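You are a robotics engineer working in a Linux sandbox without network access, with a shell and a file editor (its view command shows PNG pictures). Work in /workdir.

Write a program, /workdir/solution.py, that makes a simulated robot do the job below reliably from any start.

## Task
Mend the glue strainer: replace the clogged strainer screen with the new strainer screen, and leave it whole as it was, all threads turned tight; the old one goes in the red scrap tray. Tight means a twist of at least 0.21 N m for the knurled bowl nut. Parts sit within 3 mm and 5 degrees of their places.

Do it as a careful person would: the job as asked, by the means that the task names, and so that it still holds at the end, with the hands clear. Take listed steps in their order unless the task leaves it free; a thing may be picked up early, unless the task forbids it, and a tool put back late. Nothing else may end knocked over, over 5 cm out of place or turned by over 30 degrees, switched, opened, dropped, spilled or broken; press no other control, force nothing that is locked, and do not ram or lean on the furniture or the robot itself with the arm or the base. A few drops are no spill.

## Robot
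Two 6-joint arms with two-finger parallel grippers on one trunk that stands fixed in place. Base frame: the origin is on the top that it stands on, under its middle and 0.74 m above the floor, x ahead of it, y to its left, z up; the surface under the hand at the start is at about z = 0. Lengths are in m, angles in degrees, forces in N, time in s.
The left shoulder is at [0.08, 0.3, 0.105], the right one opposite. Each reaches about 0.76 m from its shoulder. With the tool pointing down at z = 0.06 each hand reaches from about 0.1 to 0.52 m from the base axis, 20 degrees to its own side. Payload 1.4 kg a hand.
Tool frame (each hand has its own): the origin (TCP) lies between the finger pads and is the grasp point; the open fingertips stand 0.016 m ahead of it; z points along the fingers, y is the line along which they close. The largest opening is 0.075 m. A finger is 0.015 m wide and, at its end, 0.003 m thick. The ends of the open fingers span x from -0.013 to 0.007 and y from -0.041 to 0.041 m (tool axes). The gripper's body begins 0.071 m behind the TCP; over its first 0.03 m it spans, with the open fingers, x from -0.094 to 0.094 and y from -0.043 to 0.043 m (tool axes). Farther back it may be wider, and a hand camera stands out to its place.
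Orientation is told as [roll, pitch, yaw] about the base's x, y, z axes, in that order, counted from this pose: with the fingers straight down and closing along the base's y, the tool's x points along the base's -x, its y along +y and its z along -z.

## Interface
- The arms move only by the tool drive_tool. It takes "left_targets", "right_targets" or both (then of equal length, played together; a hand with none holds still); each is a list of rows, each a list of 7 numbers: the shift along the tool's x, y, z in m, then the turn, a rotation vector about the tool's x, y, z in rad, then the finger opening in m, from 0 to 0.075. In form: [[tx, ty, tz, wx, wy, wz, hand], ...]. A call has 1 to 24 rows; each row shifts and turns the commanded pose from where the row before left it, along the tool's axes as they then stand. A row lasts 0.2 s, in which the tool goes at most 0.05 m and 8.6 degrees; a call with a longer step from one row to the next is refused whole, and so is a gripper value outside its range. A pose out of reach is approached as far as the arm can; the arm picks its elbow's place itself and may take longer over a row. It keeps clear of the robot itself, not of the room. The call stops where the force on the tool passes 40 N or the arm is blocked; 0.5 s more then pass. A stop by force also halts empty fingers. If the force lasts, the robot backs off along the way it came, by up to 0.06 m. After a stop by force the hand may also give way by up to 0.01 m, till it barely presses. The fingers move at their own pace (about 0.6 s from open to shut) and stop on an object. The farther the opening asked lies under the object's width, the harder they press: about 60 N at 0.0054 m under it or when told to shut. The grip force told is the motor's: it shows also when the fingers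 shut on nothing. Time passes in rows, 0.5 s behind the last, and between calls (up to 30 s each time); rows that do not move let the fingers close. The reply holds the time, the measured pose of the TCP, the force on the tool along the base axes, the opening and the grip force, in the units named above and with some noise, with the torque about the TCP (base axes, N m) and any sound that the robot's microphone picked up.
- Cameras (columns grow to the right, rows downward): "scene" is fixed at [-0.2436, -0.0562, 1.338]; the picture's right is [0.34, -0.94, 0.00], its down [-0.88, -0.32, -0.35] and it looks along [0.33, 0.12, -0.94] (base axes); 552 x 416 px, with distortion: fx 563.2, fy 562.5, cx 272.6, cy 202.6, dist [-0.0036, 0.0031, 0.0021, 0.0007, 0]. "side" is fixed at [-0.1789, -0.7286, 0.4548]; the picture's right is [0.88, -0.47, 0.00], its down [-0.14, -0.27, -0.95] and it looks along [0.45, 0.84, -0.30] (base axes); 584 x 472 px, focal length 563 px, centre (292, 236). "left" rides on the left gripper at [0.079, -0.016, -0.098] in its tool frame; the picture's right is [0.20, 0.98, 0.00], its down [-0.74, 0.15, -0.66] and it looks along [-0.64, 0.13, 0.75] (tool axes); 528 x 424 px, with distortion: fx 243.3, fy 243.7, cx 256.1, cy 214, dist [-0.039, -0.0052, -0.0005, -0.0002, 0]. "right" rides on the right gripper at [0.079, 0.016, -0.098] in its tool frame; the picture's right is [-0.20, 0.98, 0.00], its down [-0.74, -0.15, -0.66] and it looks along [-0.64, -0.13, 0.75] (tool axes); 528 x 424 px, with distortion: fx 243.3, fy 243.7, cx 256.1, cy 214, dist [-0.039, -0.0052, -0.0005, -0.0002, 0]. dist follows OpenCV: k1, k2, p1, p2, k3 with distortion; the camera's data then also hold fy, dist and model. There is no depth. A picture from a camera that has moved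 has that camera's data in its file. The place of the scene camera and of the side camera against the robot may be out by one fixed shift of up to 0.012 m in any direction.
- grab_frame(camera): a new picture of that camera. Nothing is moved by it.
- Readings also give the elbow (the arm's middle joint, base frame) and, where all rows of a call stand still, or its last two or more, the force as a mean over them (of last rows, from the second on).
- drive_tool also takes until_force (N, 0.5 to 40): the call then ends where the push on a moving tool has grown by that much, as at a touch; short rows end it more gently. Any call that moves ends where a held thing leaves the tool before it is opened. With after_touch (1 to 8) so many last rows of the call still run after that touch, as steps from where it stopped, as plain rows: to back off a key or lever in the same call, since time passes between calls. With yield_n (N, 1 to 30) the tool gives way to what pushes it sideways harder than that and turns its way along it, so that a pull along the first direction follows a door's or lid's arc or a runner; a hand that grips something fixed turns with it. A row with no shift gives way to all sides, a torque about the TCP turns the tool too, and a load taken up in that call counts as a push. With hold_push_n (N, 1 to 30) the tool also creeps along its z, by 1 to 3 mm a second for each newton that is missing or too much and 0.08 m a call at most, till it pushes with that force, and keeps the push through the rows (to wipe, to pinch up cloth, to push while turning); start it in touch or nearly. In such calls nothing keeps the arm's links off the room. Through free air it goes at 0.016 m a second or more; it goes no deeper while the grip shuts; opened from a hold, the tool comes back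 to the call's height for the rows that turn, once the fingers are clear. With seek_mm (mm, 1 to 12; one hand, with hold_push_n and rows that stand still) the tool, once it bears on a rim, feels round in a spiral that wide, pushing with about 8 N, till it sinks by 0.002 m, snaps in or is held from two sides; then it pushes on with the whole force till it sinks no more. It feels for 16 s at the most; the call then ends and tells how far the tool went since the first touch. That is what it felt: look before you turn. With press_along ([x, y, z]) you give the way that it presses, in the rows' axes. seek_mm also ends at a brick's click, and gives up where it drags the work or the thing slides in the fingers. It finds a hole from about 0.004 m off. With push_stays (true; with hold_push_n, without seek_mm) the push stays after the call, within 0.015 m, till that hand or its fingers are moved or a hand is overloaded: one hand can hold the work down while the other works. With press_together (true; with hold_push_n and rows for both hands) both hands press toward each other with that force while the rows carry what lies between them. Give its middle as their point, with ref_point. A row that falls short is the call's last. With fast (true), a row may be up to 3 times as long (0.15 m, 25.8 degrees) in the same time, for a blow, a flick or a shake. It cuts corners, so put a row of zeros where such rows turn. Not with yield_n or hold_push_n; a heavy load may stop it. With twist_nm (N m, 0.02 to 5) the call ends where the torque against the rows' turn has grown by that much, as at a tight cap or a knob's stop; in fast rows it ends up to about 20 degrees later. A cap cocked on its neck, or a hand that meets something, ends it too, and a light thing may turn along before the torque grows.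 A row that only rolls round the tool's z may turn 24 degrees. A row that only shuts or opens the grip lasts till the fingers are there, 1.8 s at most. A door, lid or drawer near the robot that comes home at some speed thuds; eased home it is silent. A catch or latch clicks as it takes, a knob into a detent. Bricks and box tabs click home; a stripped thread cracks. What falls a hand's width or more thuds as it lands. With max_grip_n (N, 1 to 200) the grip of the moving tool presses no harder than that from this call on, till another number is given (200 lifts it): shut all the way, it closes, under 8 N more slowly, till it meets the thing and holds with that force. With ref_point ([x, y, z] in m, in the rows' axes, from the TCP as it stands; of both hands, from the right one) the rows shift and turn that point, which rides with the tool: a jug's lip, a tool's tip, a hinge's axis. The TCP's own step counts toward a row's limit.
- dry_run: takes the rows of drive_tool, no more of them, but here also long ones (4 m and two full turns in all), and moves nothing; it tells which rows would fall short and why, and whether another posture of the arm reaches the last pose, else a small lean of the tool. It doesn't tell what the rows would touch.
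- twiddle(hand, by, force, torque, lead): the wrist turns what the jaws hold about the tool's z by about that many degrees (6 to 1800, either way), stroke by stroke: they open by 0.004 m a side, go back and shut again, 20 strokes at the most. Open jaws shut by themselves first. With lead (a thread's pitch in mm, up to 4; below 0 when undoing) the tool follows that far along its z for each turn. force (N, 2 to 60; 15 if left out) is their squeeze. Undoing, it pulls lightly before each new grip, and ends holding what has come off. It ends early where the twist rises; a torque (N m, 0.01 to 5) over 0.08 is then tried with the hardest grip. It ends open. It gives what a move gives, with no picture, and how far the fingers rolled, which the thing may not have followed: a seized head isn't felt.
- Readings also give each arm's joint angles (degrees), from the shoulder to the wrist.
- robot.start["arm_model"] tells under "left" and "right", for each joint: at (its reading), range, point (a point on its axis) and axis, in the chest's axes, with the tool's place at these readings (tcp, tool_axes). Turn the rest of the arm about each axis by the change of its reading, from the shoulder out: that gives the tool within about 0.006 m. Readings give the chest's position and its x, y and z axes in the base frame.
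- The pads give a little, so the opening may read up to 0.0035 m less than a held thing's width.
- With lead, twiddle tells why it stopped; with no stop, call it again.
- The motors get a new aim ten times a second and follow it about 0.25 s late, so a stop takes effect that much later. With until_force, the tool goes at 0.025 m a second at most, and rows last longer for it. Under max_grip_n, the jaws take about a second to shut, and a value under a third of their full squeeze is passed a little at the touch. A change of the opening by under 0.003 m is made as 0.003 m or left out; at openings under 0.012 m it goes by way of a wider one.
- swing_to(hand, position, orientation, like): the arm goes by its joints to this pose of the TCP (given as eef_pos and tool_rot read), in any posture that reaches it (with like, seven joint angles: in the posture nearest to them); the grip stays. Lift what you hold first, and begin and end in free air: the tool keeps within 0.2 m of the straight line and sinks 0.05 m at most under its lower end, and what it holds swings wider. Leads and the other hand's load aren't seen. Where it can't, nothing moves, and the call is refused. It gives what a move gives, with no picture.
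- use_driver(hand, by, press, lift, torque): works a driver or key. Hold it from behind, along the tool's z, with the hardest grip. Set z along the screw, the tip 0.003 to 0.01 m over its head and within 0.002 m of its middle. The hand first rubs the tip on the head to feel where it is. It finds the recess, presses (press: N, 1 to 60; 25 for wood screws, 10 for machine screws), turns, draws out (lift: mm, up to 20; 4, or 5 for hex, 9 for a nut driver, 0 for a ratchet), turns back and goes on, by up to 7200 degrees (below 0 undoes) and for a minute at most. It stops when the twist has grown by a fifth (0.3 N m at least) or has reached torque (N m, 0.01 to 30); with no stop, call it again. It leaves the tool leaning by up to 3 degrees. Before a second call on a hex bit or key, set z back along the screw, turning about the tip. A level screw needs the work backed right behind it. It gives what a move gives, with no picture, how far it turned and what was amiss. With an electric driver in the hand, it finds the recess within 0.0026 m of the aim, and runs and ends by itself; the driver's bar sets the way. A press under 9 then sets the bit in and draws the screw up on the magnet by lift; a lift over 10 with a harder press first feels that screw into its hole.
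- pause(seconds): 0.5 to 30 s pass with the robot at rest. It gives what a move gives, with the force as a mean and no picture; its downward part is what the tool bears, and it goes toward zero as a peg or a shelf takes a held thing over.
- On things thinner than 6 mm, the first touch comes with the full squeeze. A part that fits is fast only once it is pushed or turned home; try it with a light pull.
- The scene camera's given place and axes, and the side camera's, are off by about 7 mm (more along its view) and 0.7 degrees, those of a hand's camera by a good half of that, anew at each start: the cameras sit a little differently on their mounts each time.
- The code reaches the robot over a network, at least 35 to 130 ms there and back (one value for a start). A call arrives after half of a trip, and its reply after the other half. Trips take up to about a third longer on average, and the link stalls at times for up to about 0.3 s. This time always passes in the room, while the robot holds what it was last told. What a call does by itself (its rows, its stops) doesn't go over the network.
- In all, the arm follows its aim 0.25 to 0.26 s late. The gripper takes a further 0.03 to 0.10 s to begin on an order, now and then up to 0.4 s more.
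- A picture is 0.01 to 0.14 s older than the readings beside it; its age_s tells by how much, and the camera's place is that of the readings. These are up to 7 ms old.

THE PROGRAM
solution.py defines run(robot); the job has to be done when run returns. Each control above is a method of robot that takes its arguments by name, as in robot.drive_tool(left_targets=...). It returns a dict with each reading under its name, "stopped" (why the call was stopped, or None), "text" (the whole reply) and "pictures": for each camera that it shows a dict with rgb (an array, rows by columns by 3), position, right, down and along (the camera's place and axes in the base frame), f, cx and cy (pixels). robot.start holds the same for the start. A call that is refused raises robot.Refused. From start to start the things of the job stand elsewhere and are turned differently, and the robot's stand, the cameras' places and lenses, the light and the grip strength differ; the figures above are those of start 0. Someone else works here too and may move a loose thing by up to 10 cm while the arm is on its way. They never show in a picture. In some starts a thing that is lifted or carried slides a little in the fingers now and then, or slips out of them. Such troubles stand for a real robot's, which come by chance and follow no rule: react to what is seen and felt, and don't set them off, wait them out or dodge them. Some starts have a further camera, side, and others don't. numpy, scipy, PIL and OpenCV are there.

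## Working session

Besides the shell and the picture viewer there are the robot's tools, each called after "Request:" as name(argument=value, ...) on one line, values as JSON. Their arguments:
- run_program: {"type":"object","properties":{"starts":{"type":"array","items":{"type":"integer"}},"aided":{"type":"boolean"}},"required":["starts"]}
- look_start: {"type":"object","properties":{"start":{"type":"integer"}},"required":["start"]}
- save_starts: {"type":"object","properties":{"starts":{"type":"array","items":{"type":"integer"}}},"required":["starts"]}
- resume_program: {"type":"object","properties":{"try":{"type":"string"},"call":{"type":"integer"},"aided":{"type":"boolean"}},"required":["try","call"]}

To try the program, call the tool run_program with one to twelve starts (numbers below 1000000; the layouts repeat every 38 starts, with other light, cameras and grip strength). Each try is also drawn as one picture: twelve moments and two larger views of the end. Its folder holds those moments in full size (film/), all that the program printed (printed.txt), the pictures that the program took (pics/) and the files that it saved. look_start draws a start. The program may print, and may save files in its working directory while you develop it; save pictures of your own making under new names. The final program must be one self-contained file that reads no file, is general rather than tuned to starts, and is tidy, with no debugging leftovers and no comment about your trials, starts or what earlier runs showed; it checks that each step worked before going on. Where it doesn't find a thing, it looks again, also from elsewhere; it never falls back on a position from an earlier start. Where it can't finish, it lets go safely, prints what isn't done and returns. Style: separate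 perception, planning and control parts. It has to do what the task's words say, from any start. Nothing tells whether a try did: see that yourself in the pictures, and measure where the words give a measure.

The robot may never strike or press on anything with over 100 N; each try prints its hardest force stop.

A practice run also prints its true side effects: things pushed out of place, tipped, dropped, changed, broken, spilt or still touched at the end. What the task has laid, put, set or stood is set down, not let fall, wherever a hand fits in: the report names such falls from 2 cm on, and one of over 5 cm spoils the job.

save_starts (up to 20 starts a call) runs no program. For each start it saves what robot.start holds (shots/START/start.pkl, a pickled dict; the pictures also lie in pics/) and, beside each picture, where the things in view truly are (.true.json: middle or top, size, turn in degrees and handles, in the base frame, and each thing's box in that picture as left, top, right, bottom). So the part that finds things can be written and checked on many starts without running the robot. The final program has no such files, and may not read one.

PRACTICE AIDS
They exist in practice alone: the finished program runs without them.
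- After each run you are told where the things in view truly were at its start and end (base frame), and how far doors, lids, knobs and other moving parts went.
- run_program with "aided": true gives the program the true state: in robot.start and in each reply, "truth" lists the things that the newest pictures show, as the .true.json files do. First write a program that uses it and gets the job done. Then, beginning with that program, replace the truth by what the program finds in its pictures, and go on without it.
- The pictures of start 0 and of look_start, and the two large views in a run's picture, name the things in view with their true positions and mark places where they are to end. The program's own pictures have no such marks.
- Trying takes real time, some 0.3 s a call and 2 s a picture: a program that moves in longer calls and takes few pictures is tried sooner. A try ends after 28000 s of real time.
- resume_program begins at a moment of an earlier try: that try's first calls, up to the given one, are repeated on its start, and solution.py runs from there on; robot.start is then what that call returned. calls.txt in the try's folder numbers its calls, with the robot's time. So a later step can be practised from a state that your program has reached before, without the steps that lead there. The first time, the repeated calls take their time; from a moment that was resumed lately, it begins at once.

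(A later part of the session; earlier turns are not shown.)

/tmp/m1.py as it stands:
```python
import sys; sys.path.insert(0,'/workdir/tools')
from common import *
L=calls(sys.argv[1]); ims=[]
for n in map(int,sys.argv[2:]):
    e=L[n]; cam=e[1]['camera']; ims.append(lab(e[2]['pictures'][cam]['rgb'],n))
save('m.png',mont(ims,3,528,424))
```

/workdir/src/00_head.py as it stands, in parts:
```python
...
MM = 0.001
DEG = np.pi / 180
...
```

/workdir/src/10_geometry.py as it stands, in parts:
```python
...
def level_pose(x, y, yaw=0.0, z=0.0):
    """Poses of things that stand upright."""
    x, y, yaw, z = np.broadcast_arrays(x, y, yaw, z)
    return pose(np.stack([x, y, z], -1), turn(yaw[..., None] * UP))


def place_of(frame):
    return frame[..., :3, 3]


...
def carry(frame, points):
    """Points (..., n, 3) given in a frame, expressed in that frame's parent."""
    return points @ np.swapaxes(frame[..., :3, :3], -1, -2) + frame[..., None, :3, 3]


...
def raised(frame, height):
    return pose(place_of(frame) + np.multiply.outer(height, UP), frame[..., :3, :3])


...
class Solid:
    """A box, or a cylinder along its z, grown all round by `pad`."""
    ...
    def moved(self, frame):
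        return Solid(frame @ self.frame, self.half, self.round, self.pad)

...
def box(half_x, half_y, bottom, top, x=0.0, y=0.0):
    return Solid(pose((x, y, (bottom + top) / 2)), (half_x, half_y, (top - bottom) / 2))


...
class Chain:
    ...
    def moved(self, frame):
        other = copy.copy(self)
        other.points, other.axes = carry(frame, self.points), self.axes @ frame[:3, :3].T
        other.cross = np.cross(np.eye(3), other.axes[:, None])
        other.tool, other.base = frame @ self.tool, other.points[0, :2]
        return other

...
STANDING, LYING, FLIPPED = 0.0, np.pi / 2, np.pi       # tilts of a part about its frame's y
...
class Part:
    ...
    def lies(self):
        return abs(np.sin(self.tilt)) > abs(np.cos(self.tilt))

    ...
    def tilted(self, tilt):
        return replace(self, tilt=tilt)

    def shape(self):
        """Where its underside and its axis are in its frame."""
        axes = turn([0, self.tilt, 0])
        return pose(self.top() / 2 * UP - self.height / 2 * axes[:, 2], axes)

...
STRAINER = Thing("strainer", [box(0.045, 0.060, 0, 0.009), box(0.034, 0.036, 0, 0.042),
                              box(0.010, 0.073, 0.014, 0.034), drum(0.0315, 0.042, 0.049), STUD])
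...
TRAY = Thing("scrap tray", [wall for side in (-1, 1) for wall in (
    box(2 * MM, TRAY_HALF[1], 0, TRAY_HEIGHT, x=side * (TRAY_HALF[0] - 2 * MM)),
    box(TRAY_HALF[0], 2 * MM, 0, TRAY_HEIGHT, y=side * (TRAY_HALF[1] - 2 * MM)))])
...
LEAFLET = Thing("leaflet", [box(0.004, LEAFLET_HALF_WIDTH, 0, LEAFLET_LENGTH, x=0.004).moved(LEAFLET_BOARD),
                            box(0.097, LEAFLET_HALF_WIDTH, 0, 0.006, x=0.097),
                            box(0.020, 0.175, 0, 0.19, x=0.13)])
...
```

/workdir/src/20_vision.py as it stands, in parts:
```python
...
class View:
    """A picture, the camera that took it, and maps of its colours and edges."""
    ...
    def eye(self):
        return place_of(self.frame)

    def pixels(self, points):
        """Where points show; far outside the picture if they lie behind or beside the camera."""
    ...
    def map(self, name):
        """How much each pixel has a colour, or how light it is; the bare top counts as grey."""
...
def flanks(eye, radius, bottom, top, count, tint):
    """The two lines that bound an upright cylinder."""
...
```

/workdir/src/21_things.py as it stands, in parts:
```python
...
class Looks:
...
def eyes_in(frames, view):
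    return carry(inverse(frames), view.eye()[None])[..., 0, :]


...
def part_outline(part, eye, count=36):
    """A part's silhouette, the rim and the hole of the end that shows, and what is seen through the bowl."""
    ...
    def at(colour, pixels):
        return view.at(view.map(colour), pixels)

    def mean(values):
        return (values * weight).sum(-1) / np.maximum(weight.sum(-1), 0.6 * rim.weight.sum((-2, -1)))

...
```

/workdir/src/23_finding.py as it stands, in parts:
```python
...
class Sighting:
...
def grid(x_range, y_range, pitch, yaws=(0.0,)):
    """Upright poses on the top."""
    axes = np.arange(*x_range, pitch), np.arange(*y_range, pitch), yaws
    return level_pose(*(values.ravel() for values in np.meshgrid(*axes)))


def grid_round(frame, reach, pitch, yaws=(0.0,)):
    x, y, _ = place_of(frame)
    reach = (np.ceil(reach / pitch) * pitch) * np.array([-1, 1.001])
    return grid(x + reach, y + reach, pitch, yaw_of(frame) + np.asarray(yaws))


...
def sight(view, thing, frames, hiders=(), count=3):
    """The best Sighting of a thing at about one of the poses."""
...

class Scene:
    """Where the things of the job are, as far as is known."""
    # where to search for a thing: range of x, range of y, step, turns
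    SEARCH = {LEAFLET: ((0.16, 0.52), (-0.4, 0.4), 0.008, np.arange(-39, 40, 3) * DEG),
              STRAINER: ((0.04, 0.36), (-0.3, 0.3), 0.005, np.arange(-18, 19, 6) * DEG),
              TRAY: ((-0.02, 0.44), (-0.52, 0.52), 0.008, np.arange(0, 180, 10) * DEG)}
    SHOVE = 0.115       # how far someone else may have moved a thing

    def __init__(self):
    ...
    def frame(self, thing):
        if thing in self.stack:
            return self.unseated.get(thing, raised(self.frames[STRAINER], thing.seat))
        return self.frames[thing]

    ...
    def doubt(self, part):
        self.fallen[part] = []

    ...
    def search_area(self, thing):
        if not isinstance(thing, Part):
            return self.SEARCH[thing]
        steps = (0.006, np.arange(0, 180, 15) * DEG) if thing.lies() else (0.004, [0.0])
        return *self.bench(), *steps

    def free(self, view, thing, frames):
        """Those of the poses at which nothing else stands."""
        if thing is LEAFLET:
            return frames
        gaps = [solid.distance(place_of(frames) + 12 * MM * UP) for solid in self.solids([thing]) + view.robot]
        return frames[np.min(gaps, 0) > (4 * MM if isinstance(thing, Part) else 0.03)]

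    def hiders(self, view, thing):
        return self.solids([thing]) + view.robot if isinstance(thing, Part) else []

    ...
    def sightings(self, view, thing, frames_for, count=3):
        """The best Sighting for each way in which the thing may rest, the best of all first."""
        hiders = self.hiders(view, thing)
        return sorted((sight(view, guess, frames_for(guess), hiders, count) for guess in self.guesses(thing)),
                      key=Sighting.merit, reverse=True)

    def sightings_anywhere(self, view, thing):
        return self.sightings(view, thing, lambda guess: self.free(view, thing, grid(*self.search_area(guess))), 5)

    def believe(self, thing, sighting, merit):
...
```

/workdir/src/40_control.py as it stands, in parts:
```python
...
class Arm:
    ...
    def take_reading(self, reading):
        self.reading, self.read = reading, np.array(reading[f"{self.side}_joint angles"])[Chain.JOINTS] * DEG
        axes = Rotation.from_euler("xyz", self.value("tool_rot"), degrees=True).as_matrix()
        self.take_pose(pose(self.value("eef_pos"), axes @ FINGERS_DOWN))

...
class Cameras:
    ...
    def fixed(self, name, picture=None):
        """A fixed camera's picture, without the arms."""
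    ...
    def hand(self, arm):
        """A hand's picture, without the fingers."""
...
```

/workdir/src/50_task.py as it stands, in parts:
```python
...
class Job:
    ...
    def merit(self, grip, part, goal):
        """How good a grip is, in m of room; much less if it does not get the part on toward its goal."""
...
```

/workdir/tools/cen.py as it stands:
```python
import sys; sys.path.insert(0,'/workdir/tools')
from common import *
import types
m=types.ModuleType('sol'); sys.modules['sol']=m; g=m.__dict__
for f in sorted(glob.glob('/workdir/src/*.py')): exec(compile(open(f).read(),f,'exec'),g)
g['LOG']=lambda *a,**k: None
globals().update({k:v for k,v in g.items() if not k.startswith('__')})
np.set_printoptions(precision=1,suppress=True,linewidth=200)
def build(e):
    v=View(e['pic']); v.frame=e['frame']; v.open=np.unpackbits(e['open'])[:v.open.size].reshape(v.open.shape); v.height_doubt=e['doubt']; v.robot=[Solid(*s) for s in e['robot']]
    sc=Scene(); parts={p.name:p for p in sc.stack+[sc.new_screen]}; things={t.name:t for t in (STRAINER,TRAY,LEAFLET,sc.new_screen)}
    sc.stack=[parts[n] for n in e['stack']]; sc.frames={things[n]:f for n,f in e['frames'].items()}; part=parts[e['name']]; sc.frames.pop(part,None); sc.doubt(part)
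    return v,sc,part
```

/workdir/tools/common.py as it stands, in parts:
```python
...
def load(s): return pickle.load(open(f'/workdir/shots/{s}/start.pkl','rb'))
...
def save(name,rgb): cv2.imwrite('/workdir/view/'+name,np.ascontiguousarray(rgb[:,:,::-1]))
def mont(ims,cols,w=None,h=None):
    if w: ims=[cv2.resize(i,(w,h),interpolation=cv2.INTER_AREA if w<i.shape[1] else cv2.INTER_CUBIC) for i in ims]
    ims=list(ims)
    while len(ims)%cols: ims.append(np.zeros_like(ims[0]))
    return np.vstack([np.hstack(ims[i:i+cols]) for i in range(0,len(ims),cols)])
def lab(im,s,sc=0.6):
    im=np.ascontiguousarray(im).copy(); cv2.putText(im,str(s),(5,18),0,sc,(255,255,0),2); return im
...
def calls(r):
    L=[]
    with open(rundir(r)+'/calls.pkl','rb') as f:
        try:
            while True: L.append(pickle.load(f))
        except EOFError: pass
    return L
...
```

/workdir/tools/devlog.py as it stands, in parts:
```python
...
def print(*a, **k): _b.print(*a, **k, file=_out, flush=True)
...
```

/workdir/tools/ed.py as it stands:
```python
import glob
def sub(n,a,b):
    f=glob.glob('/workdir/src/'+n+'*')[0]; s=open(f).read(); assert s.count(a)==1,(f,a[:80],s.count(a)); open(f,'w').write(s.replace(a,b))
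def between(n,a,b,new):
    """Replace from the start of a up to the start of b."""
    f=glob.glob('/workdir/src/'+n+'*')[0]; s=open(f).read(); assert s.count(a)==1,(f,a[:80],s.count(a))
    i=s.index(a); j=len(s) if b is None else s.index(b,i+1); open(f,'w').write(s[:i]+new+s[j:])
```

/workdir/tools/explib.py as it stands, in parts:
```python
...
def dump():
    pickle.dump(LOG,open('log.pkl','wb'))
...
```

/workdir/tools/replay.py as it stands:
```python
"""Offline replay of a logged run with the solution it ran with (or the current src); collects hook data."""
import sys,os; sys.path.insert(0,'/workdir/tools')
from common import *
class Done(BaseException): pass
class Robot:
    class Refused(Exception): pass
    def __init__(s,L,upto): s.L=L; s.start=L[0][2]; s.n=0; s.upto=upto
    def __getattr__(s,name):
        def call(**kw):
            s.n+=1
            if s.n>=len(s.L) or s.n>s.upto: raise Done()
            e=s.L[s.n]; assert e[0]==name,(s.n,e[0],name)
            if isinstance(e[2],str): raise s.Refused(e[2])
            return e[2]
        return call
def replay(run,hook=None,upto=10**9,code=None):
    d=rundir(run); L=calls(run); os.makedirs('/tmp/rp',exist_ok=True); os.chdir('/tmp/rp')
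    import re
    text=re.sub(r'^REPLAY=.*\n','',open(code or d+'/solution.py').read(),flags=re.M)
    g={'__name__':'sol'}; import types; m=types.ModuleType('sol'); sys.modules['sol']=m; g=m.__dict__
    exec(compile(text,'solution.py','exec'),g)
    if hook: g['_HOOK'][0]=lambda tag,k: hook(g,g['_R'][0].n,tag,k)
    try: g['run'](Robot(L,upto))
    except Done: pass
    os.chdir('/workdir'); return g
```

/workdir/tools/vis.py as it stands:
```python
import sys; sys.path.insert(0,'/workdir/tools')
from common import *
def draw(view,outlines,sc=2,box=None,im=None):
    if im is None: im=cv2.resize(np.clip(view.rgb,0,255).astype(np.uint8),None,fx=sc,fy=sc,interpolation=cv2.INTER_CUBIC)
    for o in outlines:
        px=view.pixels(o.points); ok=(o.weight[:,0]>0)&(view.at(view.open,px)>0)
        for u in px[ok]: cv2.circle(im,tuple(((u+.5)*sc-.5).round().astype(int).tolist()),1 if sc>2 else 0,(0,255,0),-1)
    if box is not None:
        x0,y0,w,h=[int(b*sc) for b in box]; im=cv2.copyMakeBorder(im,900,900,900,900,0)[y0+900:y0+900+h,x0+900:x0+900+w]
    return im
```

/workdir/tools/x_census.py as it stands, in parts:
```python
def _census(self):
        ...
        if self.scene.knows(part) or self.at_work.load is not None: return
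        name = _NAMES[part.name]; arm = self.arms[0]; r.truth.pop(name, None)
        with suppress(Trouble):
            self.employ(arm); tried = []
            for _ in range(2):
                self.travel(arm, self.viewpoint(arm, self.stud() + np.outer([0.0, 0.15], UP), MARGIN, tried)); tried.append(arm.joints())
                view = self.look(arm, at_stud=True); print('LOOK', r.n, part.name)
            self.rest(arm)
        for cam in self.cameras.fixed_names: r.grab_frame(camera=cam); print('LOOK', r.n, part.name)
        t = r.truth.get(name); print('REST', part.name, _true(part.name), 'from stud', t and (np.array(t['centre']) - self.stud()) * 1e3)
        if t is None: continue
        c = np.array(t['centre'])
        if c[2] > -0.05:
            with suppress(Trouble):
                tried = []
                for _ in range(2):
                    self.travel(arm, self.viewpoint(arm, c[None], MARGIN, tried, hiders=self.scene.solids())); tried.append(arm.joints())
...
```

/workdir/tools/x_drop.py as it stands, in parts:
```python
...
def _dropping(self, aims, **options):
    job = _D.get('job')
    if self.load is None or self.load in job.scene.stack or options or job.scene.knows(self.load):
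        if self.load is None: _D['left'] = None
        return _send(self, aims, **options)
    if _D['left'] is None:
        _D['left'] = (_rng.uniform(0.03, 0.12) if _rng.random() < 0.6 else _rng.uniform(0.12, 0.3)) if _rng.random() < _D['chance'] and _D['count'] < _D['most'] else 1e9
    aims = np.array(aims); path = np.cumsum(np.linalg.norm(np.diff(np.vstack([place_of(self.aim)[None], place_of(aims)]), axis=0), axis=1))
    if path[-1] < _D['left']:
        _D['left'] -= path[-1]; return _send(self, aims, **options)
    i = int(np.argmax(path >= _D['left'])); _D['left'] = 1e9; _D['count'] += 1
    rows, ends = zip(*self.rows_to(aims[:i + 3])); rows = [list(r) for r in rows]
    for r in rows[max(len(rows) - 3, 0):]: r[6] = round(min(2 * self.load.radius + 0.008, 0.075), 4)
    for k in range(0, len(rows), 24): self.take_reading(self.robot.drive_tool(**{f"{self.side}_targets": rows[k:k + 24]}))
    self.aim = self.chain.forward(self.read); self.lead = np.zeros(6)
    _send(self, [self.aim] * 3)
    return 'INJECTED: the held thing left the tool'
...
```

```bash
cd /workdir && export OMP_NUM_THREADS=1 && cat > tools/bowls.py <<'EOF'
from cen import *
import cen
def entries():
    D=[]
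    for f in sorted(glob.glob('/tmp/bowl_0*.pkl')):
        for e in pickle.load(open(f,'rb')):
            e['true']=e['truth']['clear strainer bowl']; e['name']='bowl'; D.append(e)
    D+=[e for e in pickle.load(open('/tmp/census_019.pkl','rb')) if e['name']=='bowl' and e['cam'] in('left','right') and e['true'] and 0<e['true'][0][2]<0.05]
    return D
def build2(e):
    v=View(e['pic']); v.frame=e['frame']; v.open=np.unpackbits(e['open'])[:v.open.size].reshape(v.open.shape); v.height_doubt=e['doubt']; v.robot=[Solid(*s) for s in e['robot']]
    sc=Scene(); parts={p.name:p for p in sc.stack+[sc.new_screen]}; things={t.name:t for t in (STRAINER,TRAY,LEAFLET,*parts.values())}
    sc.stack=[parts[n] for n in e['stack']]; sc.frames={things[n]:f for n,f in e['frames'].items()}; part=parts[e['name']]; sc.frames.pop(part,None); sc.doubt(part)
    return v,sc,part
def near(v,sc,p,e):
    c,yaw,t=e['true']; gs=[p.tilted(LYING),p.tilted(-LYING)] if 45<t<135 else [p.tilted(STANDING if t<45 else FLIPPED)]
    out=[]
    for g_ in gs:
        fr=grid_round(level_pose(c[0],c[1]),14*MM,2*MM,np.arange(0,180,10)*DEG if g_.lies() else [0.0]); fr=np.concatenate([raised(fr,h*v.height_doubt) for h in (-1.5,0,1.5)])
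        out.append(sight(v,g_,fr,sc.hiders(v,p)))
    return max(out,key=Sighting.merit)
EOF
cat > /tmp/b1.py <<'EOF'
import sys; sys.path.insert(0,'/workdir/tools')
from bowls import *
from vis import draw
R=[]
for e in entries():
    v,sc,p=build2(e); s=near(v,sc,p,e)
    if s.frame is None or s.in_sight<0.6: continue
    u=v.pixels(e['true'][0][None])[0]; d=np.linalg.norm(e['true'][0]-v.eye()); w=int(max(30,0.07*243/d)); o=part_outline(s.thing,eyes_in(s.frame,v)).moved(s.frame)
    R.append((s.merit(),s.colour,s.matched,lab(cv2.resize(draw(v,[],3,(u[0]-w,u[1]-w,2*w,2*w)),(230,230)),f"{e['run'][1:3]}_{e['run'][9:]}:{e['n']}",0.5),lab(cv2.resize(draw(v,[o],3,(u[0]-w,u[1]-w,2*w,2*w)),(230,230)),f'{s.colour:.2f} {s.matched:.2f}',0.5)))
R.sort(key=lambda r:r[0]); print(len(R)); print(np.round([r[0] for r in R],2).tolist()); print(np.round(np.percentile([r[1] for r in R],[5,25,50,75]),2).tolist(),np.round(np.percentile([r[2] for r in R],[5,25,50,75]),2).tolist())
R=R[:16]; save('m.png',mont([r[3] for r in R[:8]]+[r[4] for r in R[:8]]+[r[3] for r in R[8:]]+[r[4] for r in R[8:]],8))
EOF
python /tmp/b1.py
```

```text
137
[0.4, 0.54, 0.65, 0.79, 0.85, 0.86, 0.86, 0.9, 0.92, 0.94, 0.95, 0.96, 0.97, 1.05, 1.07, 1.08, 1.09, 1.12, 1.13, 1.13, 1.13, 1.14, 1.17, 1.17, 1.18, 1.18, 1.2, 1.2, 1.22, 1.22, 1.23, 1.23, 1.24, 1.25, 1.26, 1.26, 1.26, 1.28, 1.28, 1.29, 1.3, 1.3, 1.3, 1.3, 1.31, 1.31, 1.32, 1.32, 1.32, 1.34, 1.34, 1.35, 1.35, 1.36, 1.36, 1.36, 1.37, 1.38, 1.39, 1.41, 1.42, 1.42, 1.43, 1.44, 1.46, 1.46, 1.46, 1.47, 1.49, 1.49, 1.49, 1.51, 1.52, 1.52, 1.52, 1.53, 1.53, 1.53, 1.54, 1.54, 1.54, 1.54, 1.54, 1.54, 1.55, 1.56, 1.56, 1.56, 1.56, 1.57, 1.58, 1.58, 1.58, 1.59, 1.59, 1.59, 1.6, 1.6, 1.6, 1.6, 1.6, 1.61, 1.61, 1.61, 1.61, 1.62, 1.62, 1.63, 1.63, 1.63, 1.63, 1.64, 1.66, 1.67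, 1.67, 1.68, 1.68, 1.69, 1.69, 1.69, 1.69, 1.7, 1.7, 1.71, 1.72, 1.72, 1.72, 1.73, 1.74, 1.74, 1.76, 1.76, 1.78, 1.8, 1.8, 1.8, 1.85]
[0.37, 0.65, 0.78, 0.86] [0.39, 0.62, 0.71, 0.79]
```

View /workdir/view/m.png

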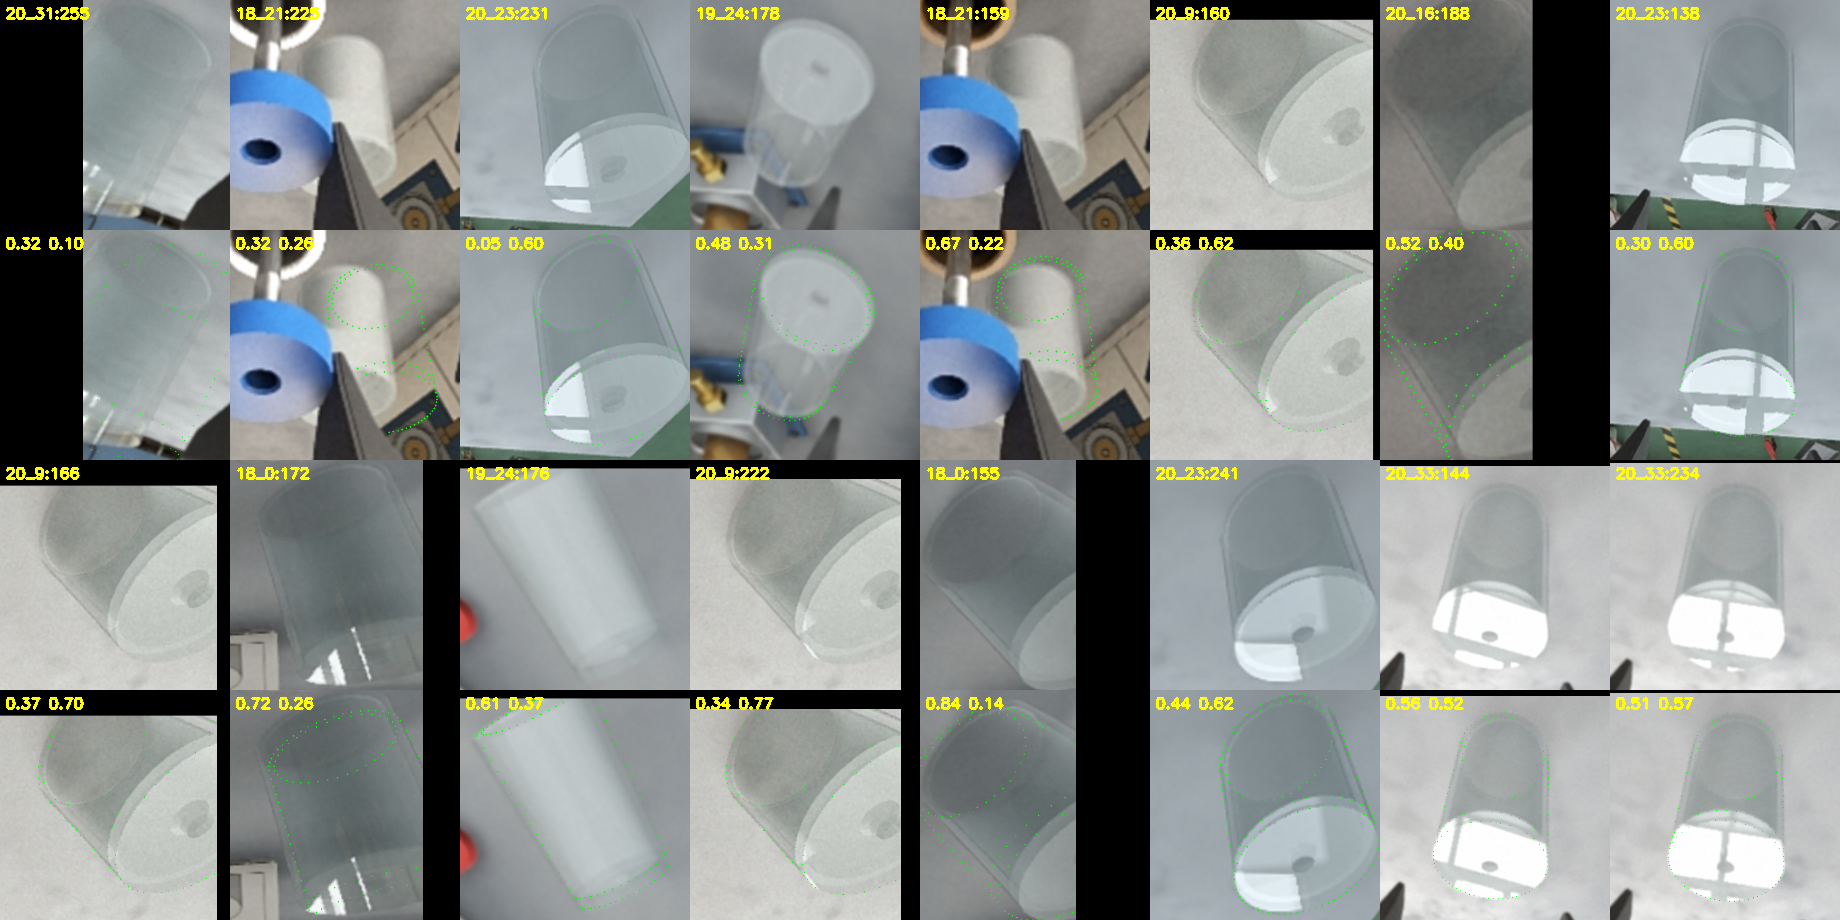

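```bash
cd /workdir && export OMP_NUM_THREADS=1 && cat > /tmp/b2.py <<'EOF'
import sys; sys.path.insert(0,'/workdir/tools')
from bowls import *
from collections import defaultdict
R=defaultdict(list)
for e in entries():
    v,sc,p=build2(e); s=near(v,sc,p,e)
    if s.frame is None or s.in_sight<0.6 or s.matched<0.5: continue
    p=s.thing; fr=s.frame@p.shape(); eye=eyes_in(fr,v); rim=flanks(eye,p.radius,0.01,0.07,8,'any')
    logs=cv2.GaussianBlur(np.log(v.rgb+8),(0,0),1.2)
    pts=carry(fr,rim.points); ax=carry(fr,rim.points*[0,0,1]); a=v.pixels(ax); b=v.pixels(pts)
    i,o=a+0.75*(b-a),a+1.25*(b-a); ok=(v.at(v.open,i)>0)&(v.at(v.open,o)>0)
    if ok.sum()<5: continue
    f=lambda px: logs[np.rint(px[ok,1]).astype(int),np.rint(px[ok,0]).astype(int)]
    d=np.median(f(i)-f(o),0); bg=np.median(f(o),0)
    R[e['run']].append([d[1]-d[0],d[1]-d[2],d.mean(),bg[1]-bg[0],bg[1]-bg[2],bg.mean(),p.lies()])
for k,r in R.items(): print(k,len(r),'d(g-r) d(g-b) dL | bg g-r g-b L',np.round(np.median(r,0),3).tolist())
EOF
python /tmp/b2.py
```

```text
018_start0 12 d(g-r) d(g-b) dL | bg g-r g-b L [0.04699999839067459, 0.0020000000949949026, -0.10599999874830246, 0.017000000923871994, -0.003000000026077032, 4.988999843597412, 0.0]
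018_start11 3 d(g-r) d(g-b) dL | bg g-r g-b L [0.04899999871850014, 0.0, -0.30000001192092896, 0.009999999776482582, -0.03400000184774399, 5.105000019073486, 0.0]
018_start13 5 d(g-r) d(g-b) dL | bg g-r g-b L [0.039000000804662704, 0.0010000000474974513, -0.1940000057220459, -0.03700000047683716, 0.004000000189989805, 4.921000003814697, 0.0]
018_start15 5 d(g-r) d(g-b) dL | bg g-r g-b L [0.04800000041723251, 0.004000000189989805, -0.05400000140070915, 0.019999999552965164, -0.02199999988079071, 4.982999801635742, 0.0]
018_start17 3 d(g-r) d(g-b) dL | bg g-r g-b L [0.05400000140070915, -0.012000000104308128, -0.008999999612569809, -0.0020000000949949026, 0.03400000184774399, 4.885000228881836, 0.0]
018_start18 20 d(g-r) d(g-b) dL | bg g-r g-b L [0.029999999329447746, 0.008999999612569809, 0.19200000166893005, -0.010999999940395355, 0.02500000037252903, 4.660999774932861, 0.0]
018_start19 3 d(g-r) d(g-b) dL | bg g-r g-b L [0.04699999839067459, 0.010999999940395355, -0.2280000001192093, -0.006000000052154064, 0.04500000178813934, 5.164000034332275, 0.0]
018_start21 5 d(g-r) d(g-b) dL | bg g-r g-b L [0.029999999329447746, -0.006000000052154064, 0.2770000100135803, -0.024000000208616257, 0.04699999839067459, 4.993000030517578, 0.0]
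018_start22 3 d(g-r) d(g-b) dL | bg g-r g-b L [0.039000000804662704, -0.003000000026077032, 0.06400000303983688, 0.017999999225139618, -0.004999999888241291, 4.973999977111816, 0.0]
020_start16 3 d(g-r) d(g-b) dL | bg g-r g-b L [0.0430000014603138, -0.004999999888241291, -0.20600000023841858, -0.02199999988079071, 0.02500000037252903, 4.98199987411499, 0.0]
020_start23 3 d(g-r) d(g-b) dL | bg g-r g-b L [0.04100000113248825, 0.004000000189989805, -0.18700000643730164, 0.05700000002980232, -0.032999999821186066, 5.173999786376953, 0.0]
020_start27 4 d(g-r) d(g-b) dL | bg g-r g-b L [0.04699999839067459, -0.004000000189989805, 0.019999999552965164, 0.006000000052154064, 0.014999999664723873, 4.9710001945495605, 0.0]
020_start29 3 d(g-r) d(g-b) dL | bg g-r g-b L [0.04500000178813934, 0.013000000268220901, -0.2540000081062317, 0.012000000104308128, 0.019999999552965164, 5.169000148773193, 0.0]
020_start31 3 d(g-r) d(g-b) dL | bg g-r g-b L [0.035999998450279236, 0.003000000026077032, -0.06499999761581421, 0.026000000536441803, -0.003000000026077032, 5.158999919891357, 0.0]
020_start32 4 d(g-r) d(g-b) dL | bg g-r g-b L [0.03799999877810478, 0.0010000000474974513, -0.12099999934434891, 0.013000000268220901, 0.0010000000474974513, 5.189000129699707, 0.0]
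020_start33 3 d(g-r) d(g-b) dL | bg g-r g-b L [0.041999999433755875, 0.004999999888241291, -0.19599999487400055, 0.003000000026077032, 0.0010000000474974513, 5.316999912261963, 0.0]
020_start34 5 d(g-r) d(g-b) dL | bg g-r g-b L [0.04600000008940697, -0.03500000014901161, 0.0020000000949949026, -0.06199999898672104, 0.06800000369548798, 5.118000030517578, 0.0]
020_start35 3 d(g-r) d(g-b) dL | bg g-r g-b L [0.03799999877810478, 0.004000000189989805, -0.013000000268220901, -0.004000000189989805, 0.05299999937415123, 5.010000228881836, 0.0]
020_start36 3 d(g-r) d(g-b) dL | bg g-r g-b L [0.03799999877810478, 0.006000000052154064, -0.23399999737739563, 0.04500000178813934, -0.019999999552965164, 4.931000232696533, 0.0]
020_start37 3 d(g-r) d(g-b) dL | bg g-r g-b L [0.03799999877810478, 0.007000000216066837, -0.2720000147819519, -0.003000000026077032, 0.012000000104308128, 5.156000137329102, 0.0]
020_start9 15 d(g-r) d(g-b) dL | bg g-r g-b L [0.03500000014901161, 0.010999999940395355, -0.210999995470047, -0.003000000026077032, 0.019999999552965164, 5.297999858856201, 0.0]
019_start14 3 d(g-r) d(g-b) dL | bg g-r g-b L [0.03400000184774399, 0.004000000189989805, 0.12200000137090683, -0.09600000083446503, 0.07800000160932541, 5.045000076293945, 1.0]
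019_start25 3 d(g-r) d(g-b) dL | bg g-r g-b L [0.03999999910593033, -0.02800000086426735, 0.1120000034570694, 0.020999999716877937, -0.013000000268220901, 4.848999977111816, 1.0]
019_start3 3 d(g-r) d(g-b) dL | bg g-r g-b L [0.01600000075995922, -0.004999999888241291, 0.19499999284744263, -0.020999999716877937, 0.04500000178813934, 4.964000225067139, 1.0]
019_start4 4 d(g-r) d(g-b) dL | bg g-r g-b L [0.03400000184774399, 0.006000000052154064, 0.17900000512599945, -0.017999999225139618, 0.017999999225139618, 4.88700008392334, 1.0]
```

```bash
cd /workdir && export OMP_NUM_THREADS=1 && cat > /tmp/c6.py <<'EOF'
"""Views taken during the vain search of 020_start23, with camera frames from the arm models."""
import sys,re; sys.path.insert(0,'/workdir/tools')
from replay import *
run='020_start23'; box={}
def hook(g,n,tag,k):
    if tag=='look': box['job']=k['job']
g=replay(run,hook,285); job=box['job']; L=calls(run); out=[]
for n in range(232,len(L)):
    if L[n][0]!='grab_frame' or not isinstance(L[n][2],dict): continue
    cam=L[n][1]['camera']; last=next(L[i][2] for i in range(n,0,-1) if L[i][0]=='drive_tool' and isinstance(L[i][2],dict))
    for a in job.arms: a.take_reading(last)
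    class Stub:
        def grab_frame(s,camera): return L[n][2]
    job.cameras.robot=Stub()
    v=job.cameras.hand([a for a in job.arms if a.side==cam][0]) if cam in('left','right') else job.cameras.fixed(cam)
    out.append(dict(run=run,n=n,name='bowl',cam=cam,true=(np.array([.041,.565,.041]),0,0),pic=L[n][2]['pictures'][cam],frame=v.frame,open=np.packbits(v.open),doubt=v.height_doubt,
        robot=[(s.frame,s.half,s.round,s.pad) for s in v.robot],stack=[p.name for p in job.scene.stack],frames={t.name:f for t,f in job.scene.frames.items()}))
pickle.dump(out,open('/tmp/neg23.pkl','wb')); print(len(out))
EOF
python /tmp/c6.py 2>&1 | tail -2; grep "sight bowl" runs/020_start23/out.txt | awk '$1>231' | sed -E 's/^ *([0-9]+) .*tilt (-?[0-9]+) .*at (\[.*\]) col (.*) sight (.*) match (.*) merit (.*)/\7 \1 t\2 \3 c\4 s\5 m\6/' | sort -rn | awk '!s[$2]++' | head -40
```

```text
213
1.79 324 t0 [ 30.5 562.4  -0.5] c0.91 s1.00 m0.88
1.76 527 t90 [ 563.6 -523.2   -0.3] c1.00 s1.00 m0.76
1.73 676 t90 [ 564.7 -522.6   -0.9] c1.00 s1.00 m0.73
1.69 342 t90 [ 558.7 -517.     3.4] c1.00 s1.00 m0.69
1.61 303 t90 [ 453.  -519.6    4. ] c0.91 s1.00 m0.70
1.59 239 t90 [ 42.3 564.1   0.3] c0.85 s1.00 m0.74
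1.58 631 t90 [ 46.5 570.2  -0. ] c0.83 s1.00 m0.74
1.57 443 t-90 [ 39.5 560.5   0.1] c0.89 s1.00 m0.68
1.54 490 t180 [ 443.5 -527.3    3.9] c0.96 s1.00 m0.58
1.50 249 t-90 [ -66.8 -263.7   -2.8] c0.95 s1.00 m0.54
1.49 516 t90 [ 415.3 -521.6    2.4] c0.87 s1.00 m0.62
1.49 331 t90 [ 416.4 -524.8    2.8] c0.87 s1.00 m0.62
1.48 456 t-90 [ -64.9 -260.6   -0.1] c0.95 s1.00 m0.52
1.44 659 t0 [ 29.7 562.8  -1.2] c0.68 s1.00 m0.76
1.41 361 t90 [ 46.2 572.8  -6.3] c0.97 s1.00 m0.44
1.41 320 t90 [ 45.4 571.9  -4.9] c0.98 s1.00 m0.43
1.40 688 t-90 [ 12.7 594.2  -2.7] c0.84 s0.71 m0.66
1.39 661 t0 [ 31.7 562.5   0.3] c0.66 s1.00 m0.73
1.39 541 t180 [ 31.1 561.8   1. ] c0.70 s1.00 m0.69
1.39 507 t90 [ 44.8 571.8  -4.6] c0.99 s1.00 m0.40
1.38 546 t90 [ 45.9 571.9  -5.3] c0.97 s1.00 m0.41
1.37 356 t0 [ 31.3 561.8  -0. ] c0.66 s1.00 m0.71
1.34 282 t-90 [ 554.6 -520.7    5.9] c0.74 s1.00 m0.60
1.33 503 t0 [ 32.6 558.8  -0.9] c0.72 s0.76 m0.70
1.33 288 t90 [ 491.7 -536.1    1.9] c0.72 s1.00 m0.61
1.32 316 t0 [ 31.9 558.4  -1. ] c0.76 s0.77 m0.63
1.31 553 t180 [226.6 306.9  -0.1] c0.68 s0.62 m0.79
1.30 347 t90 [ 489.8 -537.1    0.7] c0.67 s1.00 m0.63
1.29 368 t180 [228.8 300.4   0.8] c0.69 s0.62 m0.77
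1.28 471 t-90 [ 555.6 -525.7    5.1] c0.76 s1.00 m0.52
1.28 378 t-90 [157.9 699.1   0.2] c0.80 s1.00 m0.48
1.28 354 t0 [ 31.2 559.8   1.5] c0.62 s0.92 m0.70
1.27 681 t90 [ 489.2 -533.8    3.2] c0.69 s1.00 m0.58
1.27 561 t90 [591.2  42.4   0.9] c0.82 s1.00 m0.45
1.27 539 t0 [ 31.6 560.8   1.3] c0.63 s0.93 m0.66
1.25 645 t180 [ -41.  -423.7   -2.9] c0.89 s0.52 m0.49
1.25 532 t90 [ 487.9 -534.3    2.3] c0.69 s1.00 m0.56
1.24 669 t180 [ -49.3 -235.8    1.5] c0.93 s1.00 m0.31
1.24 415 t90 [ 592.1 -463.3   -0.6] c0.71 s1.00 m0.53
1.23 376 t-90 [ 591.3 -176.9   -0.1] c0.77 s1.00 m0.46
```

```bash
cd /workdir && export OMP_NUM_THREADS=1 && awk '$1>=320 && $1<=364' runs/020_start23/out.txt | grep -v "travel\|viewpoints" | cut -c1-150 | sed -E 's/^ *([0-9]+) +[0-9.]+ +[0-9]+/\1/' | grep -v "tilt -90\|tilt 180" | head -48;  python /tmp/m1.py 020_start23 324 326 328 356 358 360
```

```text
320 look tool [-84.8 535.1 131.5] lag [ 0.5  0.8 -1.3 -0.2] F [ 1.3 -0.8 -0.8] M [-0.04, 0.07, 0.02] op 0.0751
320 sight bowl tilt 0 yaw 1 n 507 at [ 29.9 561.9   0.3] col 0.57 sight 0.92 match 0.64 merit 1.19
320 sight bowl tilt 90 yaw 31 n 6084 at [ 45.4 571.9  -4.9] col 0.98 sight 1.00 match 0.43 merit 1.41
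322 look tool [ -0.9 612.  115.6] lag [ 1.  -1.7 -1.3 -0.2] F [-0.1 -1.3 -0.4] M [-0.02, -0.04, 0.02] op 0.0751
322 sight bowl tilt 0 yaw 31 n 507 at [ 30.9 563.   -0.9] col 0.05 sight 0.71 match 0.41 merit 0.40
322 sight bowl tilt 90 yaw 36 n 1521 at [ 33.5 566.   -3.7] col 0.31 sight 0.73 match 0.13 merit 0.42
322 sight bowl tilt 0 yaw 31 n 1905 at [ 34.6 553.   -0.8] col 0.23 sight 0.52 match 0.28 merit 0.43
322 sight bowl tilt 90 yaw 76 n 11736 at [ 39.6 559.6   0.4] col 0.26 sight 0.49 match 0.20 merit 0.40
324 look tool [-62.9 461.3 115.4] lag [-0.2 -0.1 -0.5 -0.1] F [-0.2  1.5  1.4] M [-0.01, -0.03, 0.03] op 0.0751
324 sight bowl tilt 0 yaw 34 n 507 at [ 30.5 562.4  -0.5] col 0.91 sight 1.00 match 0.88 merit 1.79
324 sight bowl tilt 90 yaw 22 n 1521 at [ 52.4 569.4   4.4] col 0.71 sight 1.00 match 0.17 merit 0.88
326 look tool [ 92.1 666.1 143.5] lag [ 1.3 -0.8 -2.2 -0.2] F [-0.8 -3.  -2.2] M [-0.04, 0.0, -0.03] op 0.0751
326 sight bowl tilt 0 yaw 34 n 507 at [ 33.9 565.3   2. ] col 0.09 sight 0.90 match 0.48 merit 0.54
326 sight bowl tilt 90 yaw 134 n 6084 at [ 26.2 576.4  -4.5] col 0.50 sight 0.90 match 0.39 merit 0.87
326 sight bowl tilt 0 yaw 34 n 2733 at [-49.8 441.   -0.4] col 0.56 sight 1.00 match 0.17 merit 0.73
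326 sight bowl tilt 90 yaw 90 n 17160 at [-81.7 440.9   1.5] col 0.40 sight 1.00 match 0.30 merit 0.70
329 look tool [240.1 130.5 221.2] lag [-2.3 -0.3  1.8 -0.4] F [-1.   0.2  0. ] M [-0.04, 0.01, -0.05] op 0.0751
329 sight bowl tilt 0 yaw -0 n 6333 at [ 538.4 -242.2   -5.5] col 0.34 sight 1.00 match 0.22 merit 0.56
329 sight bowl tilt 90 yaw 88 n 34248 at [ 592.2 -299.4    1.8] col 0.85 sight 1.00 match 0.38 merit 1.22
331 look tool [ 81.2 -15.  153.8] lag [-1.7  1.2  4.8 -0.3] F [ 1.5 -1.   0.2] M [0.03, 0.06, 0.0] op 0.0751
331 sight bowl tilt 0 yaw -0 n 13212 at [ 403.3 -528.7    7.6] col 0.89 sight 1.00 match 0.44 merit 1.33
331 sight bowl tilt 90 yaw 31 n 73392 at [ 416.4 -524.8    2.8] col 0.87 sight 1.00 match 0.62 merit 1.49
335 look tool [ 228.2 -531.4  245.4] lag [-2.2 -0.  -1.4 -0.4] F [-1.7  1.6 -3.6] M [0.01, 0.03, 0.0] op 0.0748
335 sight bowl tilt 0 yaw 31 n 3101 at [ 526.3 -498.1   -1.7] col 0.44 sight 1.00 match 0.27 merit 0.72
335 sight bowl tilt 90 yaw 90 n 16896 at [ 315.9 -581.1   -3. ] col 0.74 sight 1.00 match 0.38 merit 1.13
337 look tool [ 405.  -513.9  118. ] lag [-0.8  1.1 -0.1  0.2] F [-0.5  0.5 -0.9] M [0.02, -0.02, -0.02] op 0.0748
337 sight bowl tilt 0 yaw 31 n 507 at [ 429.8 -536.9    5. ] col 0.47 sight 0.91 match 0.13 merit 0.60
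337 sight bowl tilt 90 yaw 32 n 1521 at [ 423.4 -531.7    1.3] col 0.46 sight 0.79 match 0.13 merit 0.58
337 sight bowl tilt 0 yaw 31 n 2709 at [ 353.7 -503.9    0.5] col 0.57 sight 1.00 match 0.16 merit 0.73
337 sight bowl tilt 90 yaw 180 n 15048 at [ 368.6 -541.9   -1.4] col 0.58 sight 1.00 match 0.20 merit 0.78
340 look tool [159.3 471.8 127.6] lag [0.9 2.4 1.  0.3] F [-0.4 -0.1  1. ] M [0.04, 0.02, 0.03] op 0.0751
340 sight bowl tilt 0 yaw 0 n 6841 at [ 33.3 560.4   1.9] col 0.51 sight 0.95 match 0.69 merit 1.18
340 sight bowl tilt 90 yaw 122 n 35112 at [ 26.2 574.8  -1.5] col 0.69 sight 1.00 match 0.30 merit 0.99
342 look tool [251.1  43.1 225.2] lag [-2.4  2.9 -1.2 -0.1] F [ 0.3 -0.1 -0.2] M [0.02, 0.04, -0.03] op 0.0751
342 sight bowl tilt 0 yaw 0 n 13616 at [ 538.3 -508.2    1.1] col 0.93 sight 1.00 match 0.30 merit 1.23
342 sight bowl tilt 90 yaw 26 n 72756 at [ 558.7 -517.     3.4] col 1.00 sight 1.00 match 0.69 merit 1.69
345 look tool [ 284.3 -483.9  157.4] lag [-1.4  0.7 -1.7 -0.4] F [ 0.7 -0.8  1. ] M [0.02, -0.01, 0.02] op 0.0748
345 sight bowl tilt 90 yaw 13 n 960 at [ 547.9 -533.    -3.3] col 0.63 sight 0.81 match 0.32 merit 0.91
345 sight bowl tilt 0 yaw 26 n 2706 at [ 493.4 -620.6   -3.9] col 0.42 sight 1.00 match 0.30 merit 0.72
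345 sight bowl tilt 90 yaw 179 n 17292 at [ 536.6 -541.8   -0.5] col 0.62 sight 0.98 match 0.36 merit 0.98
347 look tool [ 504.  -453.7  122.1] lag [-2.1  3.3  2.2  0.6] F [-1.8  0.4 -0.8] M [0.01, -0.03, 0.0] op 0.0748
347 sight bowl tilt 0 yaw 26 n 354 at [ 566.1 -506.9   -3.6] col 0.02 sight 0.96 match 0.21 merit 0.22
347 sight bowl tilt 0 yaw 26 n 3067 at [ 502.9 -549.8    4. ] col 0.77 sight 1.00 match 0.31 merit 1.08
347 sight bowl tilt 90 yaw -180 n 17796 at [ 489.8 -537.1    0.7] col 0.67 sight 1.00 match 0.63 merit 1.30
349 look tool [ 483.  -590.5  121.1] lag [ 0.6  2.7 -0.6  0.1] F [ 4.8 -4.   1.6] M [0.0, 0.04, 0.02] op 0.0748
349 sight bowl tilt 0 yaw -180 n 507 at [ 500.5 -523.9    5.3] col -0.15 sight 0.96 match 0.16 merit 0.00
349 sight bowl tilt 90 yaw -178 n 1521 at [ 478.5 -531.9   -3.6] col -0.02 sight 0.76 match 0.16 merit 0.12
349 sight bowl tilt 0 yaw -180 n 2482 at [ 528.7 -441.5   -2.2] col 0.28 sight 1.00 match 0.21 merit 0.49Traceback (most recent call last):
  File "/tmp/m1.py", line 5, in <module>
    e=L[n]; cam=e[1]['camera']; ims.append(lab(e[2]['pictures'][cam]['rgb'],n))
                ~~~~^^^^^^^^^^
KeyError: 'camera'
```

View /workdir/view/m.png

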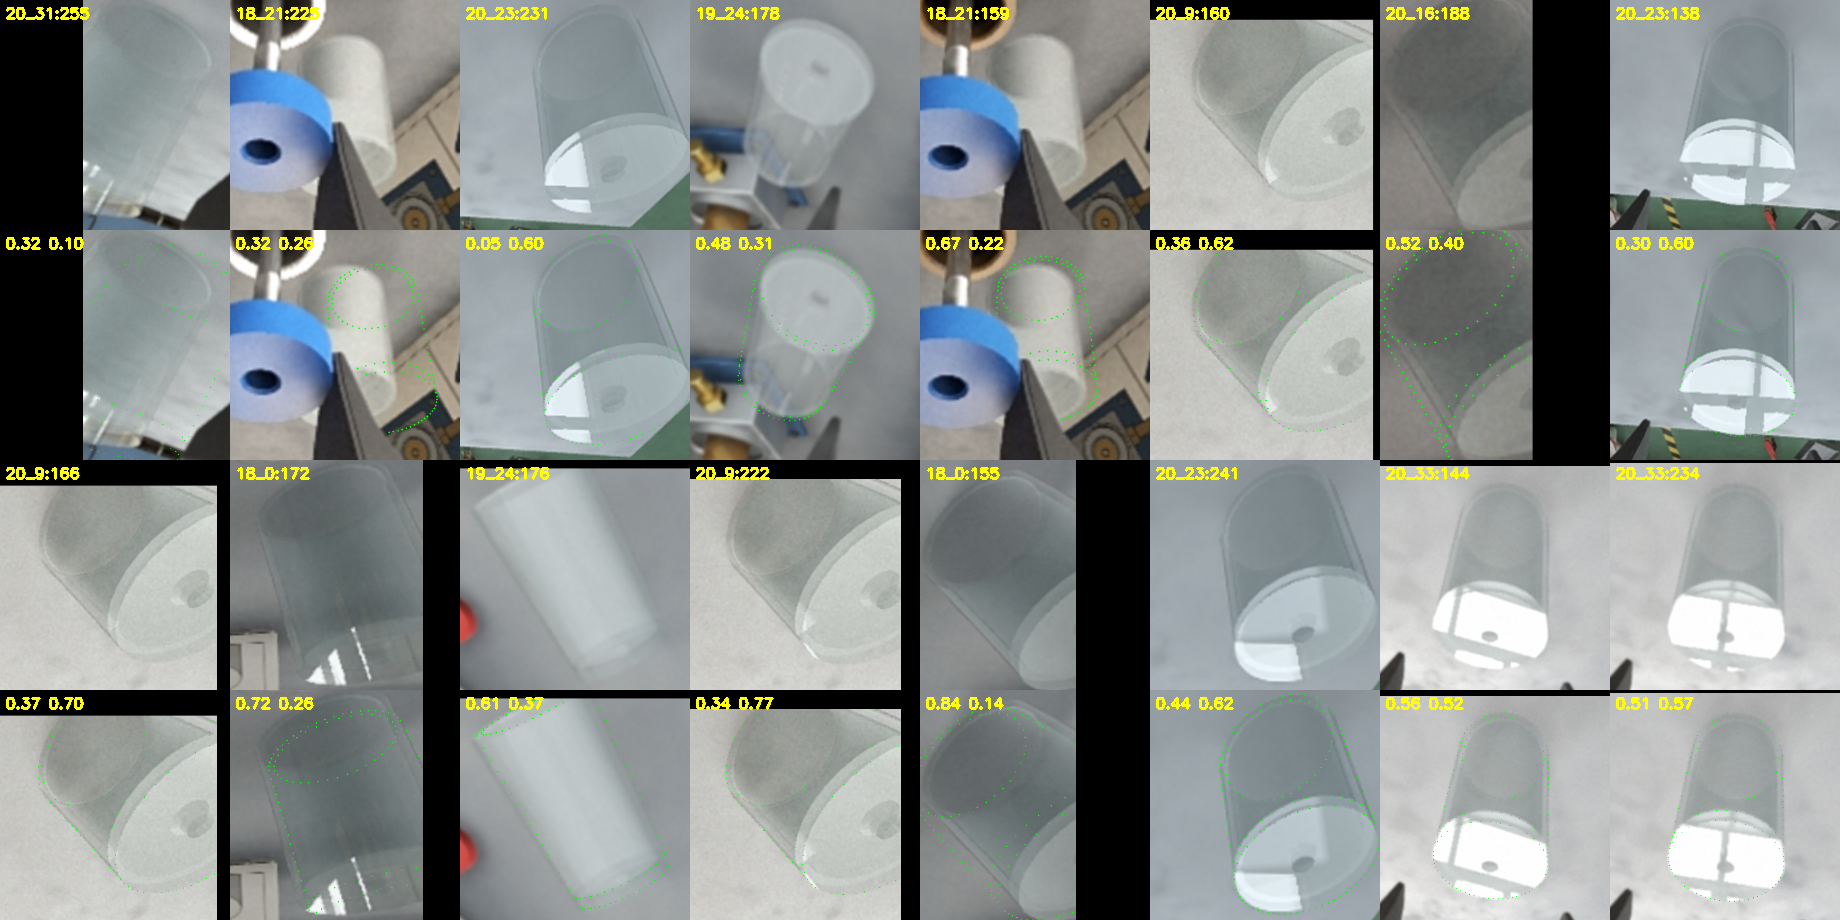

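```bash
cd /workdir && export OMP_NUM_THREADS=1 && cat > /tmp/e.py <<'EOF'
import sys; sys.path.insert(0,'/workdir/tools')
from ed import *
sub('23','''        return self.sightings(view, thing, lambda guess: self.free(view, thing, grid(*self.search_area(guess))), 5)
''','''        def frames_for(guess):
            frames = grid(*self.search_area(guess))
            if view.height_doubt and isinstance(thing, Part):
                frames = frames[np.linalg.norm(place_of(frames) - view.eye(), axis=1) < HAND_RANGE]
            return self.free(view, thing, frames)

        return self.sightings(view, thing, frames_for, 5)
''')
sub('23','''class Scene:''','''HAND_RANGE = 0.45       # how far a hand's camera can tell the parts


class Scene:''')
EOF
python /tmp/e.py; cat > /tmp/b3.py <<'EOF'
import sys,time; sys.path.insert(0,'/workdir/tools')
from bowls import *
from multiprocessing import Pool
for f in sys.argv[1:]: exec(open(f).read(),cen.g)
g=cen.g
N=[e for e in pickle.load(open('/tmp/neg23.pkl','rb')) if e['cam'] in('left','right') and e['n']<440]
P=entries(); seen={}; P=[e for e in P if seen.setdefault(e['run'],[]).append(1) or len(seen[e['run']])<=4]
D=P+N[::2]+[e for e in N[1::2] if e['n'] in (320,322,324,326,340,354,356,361,368,378)]
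def one(e):
    v,sc,p=build2(e); c,yaw,t=e['true']; s=near(v,sc,p,e); lies=45<t<135
    ok=s.frame is not None and s.in_sight>0.85 and np.linalg.norm(c-v.eye())<0.45
    al=[sight(v,gs,sc.free(v,p,(lambda fr: fr[np.linalg.norm(place_of(fr)-v.eye(),axis=1)<0.45])(grid(*sc.search_area(gs)))),sc.hiders(v,p),5) for gs in (p.tilted(STANDING),p.tilted(LYING))]
    at=[x for x in al if x.frame is not None and np.linalg.norm(place_of(x.frame)[:2]-c[:2])<0.05]
    right=max([x.merit() for x in at if x.thing.lies()==lies],default=0); wrong=max([x.merit() for x in at if x.thing.lies()!=lies],default=0)
    false=max([x for x in al if all(x is not y for y in at)],key=Sighting.merit,default=None)
    return f"{e['run'][1:3]}_{e['run'][9:]}:{e['n']}",ok,s.merit(),s.colour,s.matched,right,wrong,false and (false.merit(),false.colour,false.matched),lies
with Pool(2) as pool: R=pool.map(one,D,4)
T=sorted([r for r in R if r[1]],key=lambda r:r[2]); pc=lambda x,q: np.round(np.percentile(x,q),2).tolist()
print('true',len(T),'merit',pc([r[2] for r in T],[0,5,10,25,50]),'col',pc([r[3] for r in T],[0,5,10,25,50]),'match',pc([r[4] for r in T],[0,5,10,25,50]))
print('  worst',*[f'{r[0]} {r[3]:.2f}+{r[4]:.2f}' for r in T[:7]],sep=' | ')
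print('search: found',pc([r[5] for r in T if not r[8]],[0,5,10,25,50]),'margin to wrong tilt',pc([r[2]-r[6] for r in T],[0,5,10,25,50]))
F=sorted([r for r in R if r[7]],key=lambda r:-r[7][0]); print('false',pc([r[7][0] for r in F],[100,95,90,75,50]),*[f'{r[0]} {r[7][1]:.2f}+{r[7][2]:.2f}' for r in F[:5]],sep=' | ')
EOF
time python /tmp/b3.py
```

```text
true 83 merit [0.54, 0.88, 1.05, 1.21, 1.49] col [0.05, 0.25, 0.44, 0.61, 0.78] match [0.31, 0.48, 0.52, 0.61, 0.7]
  worst | 20_23:326 0.09+0.47 | 20_23:365 0.08+0.46 | 20_23:231 0.05+0.60 | 19_24:178 0.48+0.31 | 20_23:352 0.21+0.66 | 20_23:138 0.30+0.60 | 20_23:392 0.25+0.70
search: found [0.0, 0.87, 1.04, 1.19, 1.43] margin to wrong tilt [-0.35, -0.1, 0.07, 0.23, 0.45]
false | [1.38, 1.21, 1.14, 1.01, 0.92] | 18_18:147 0.79+0.62 | 18_19:254 0.80+0.43 | 20_23:231 0.94+0.28 | 20_23:337 0.57+0.76 | 20_35:247 0.68+0.52
real	2m55.837s
user	5m33.355s
sys	0m3.332s
```

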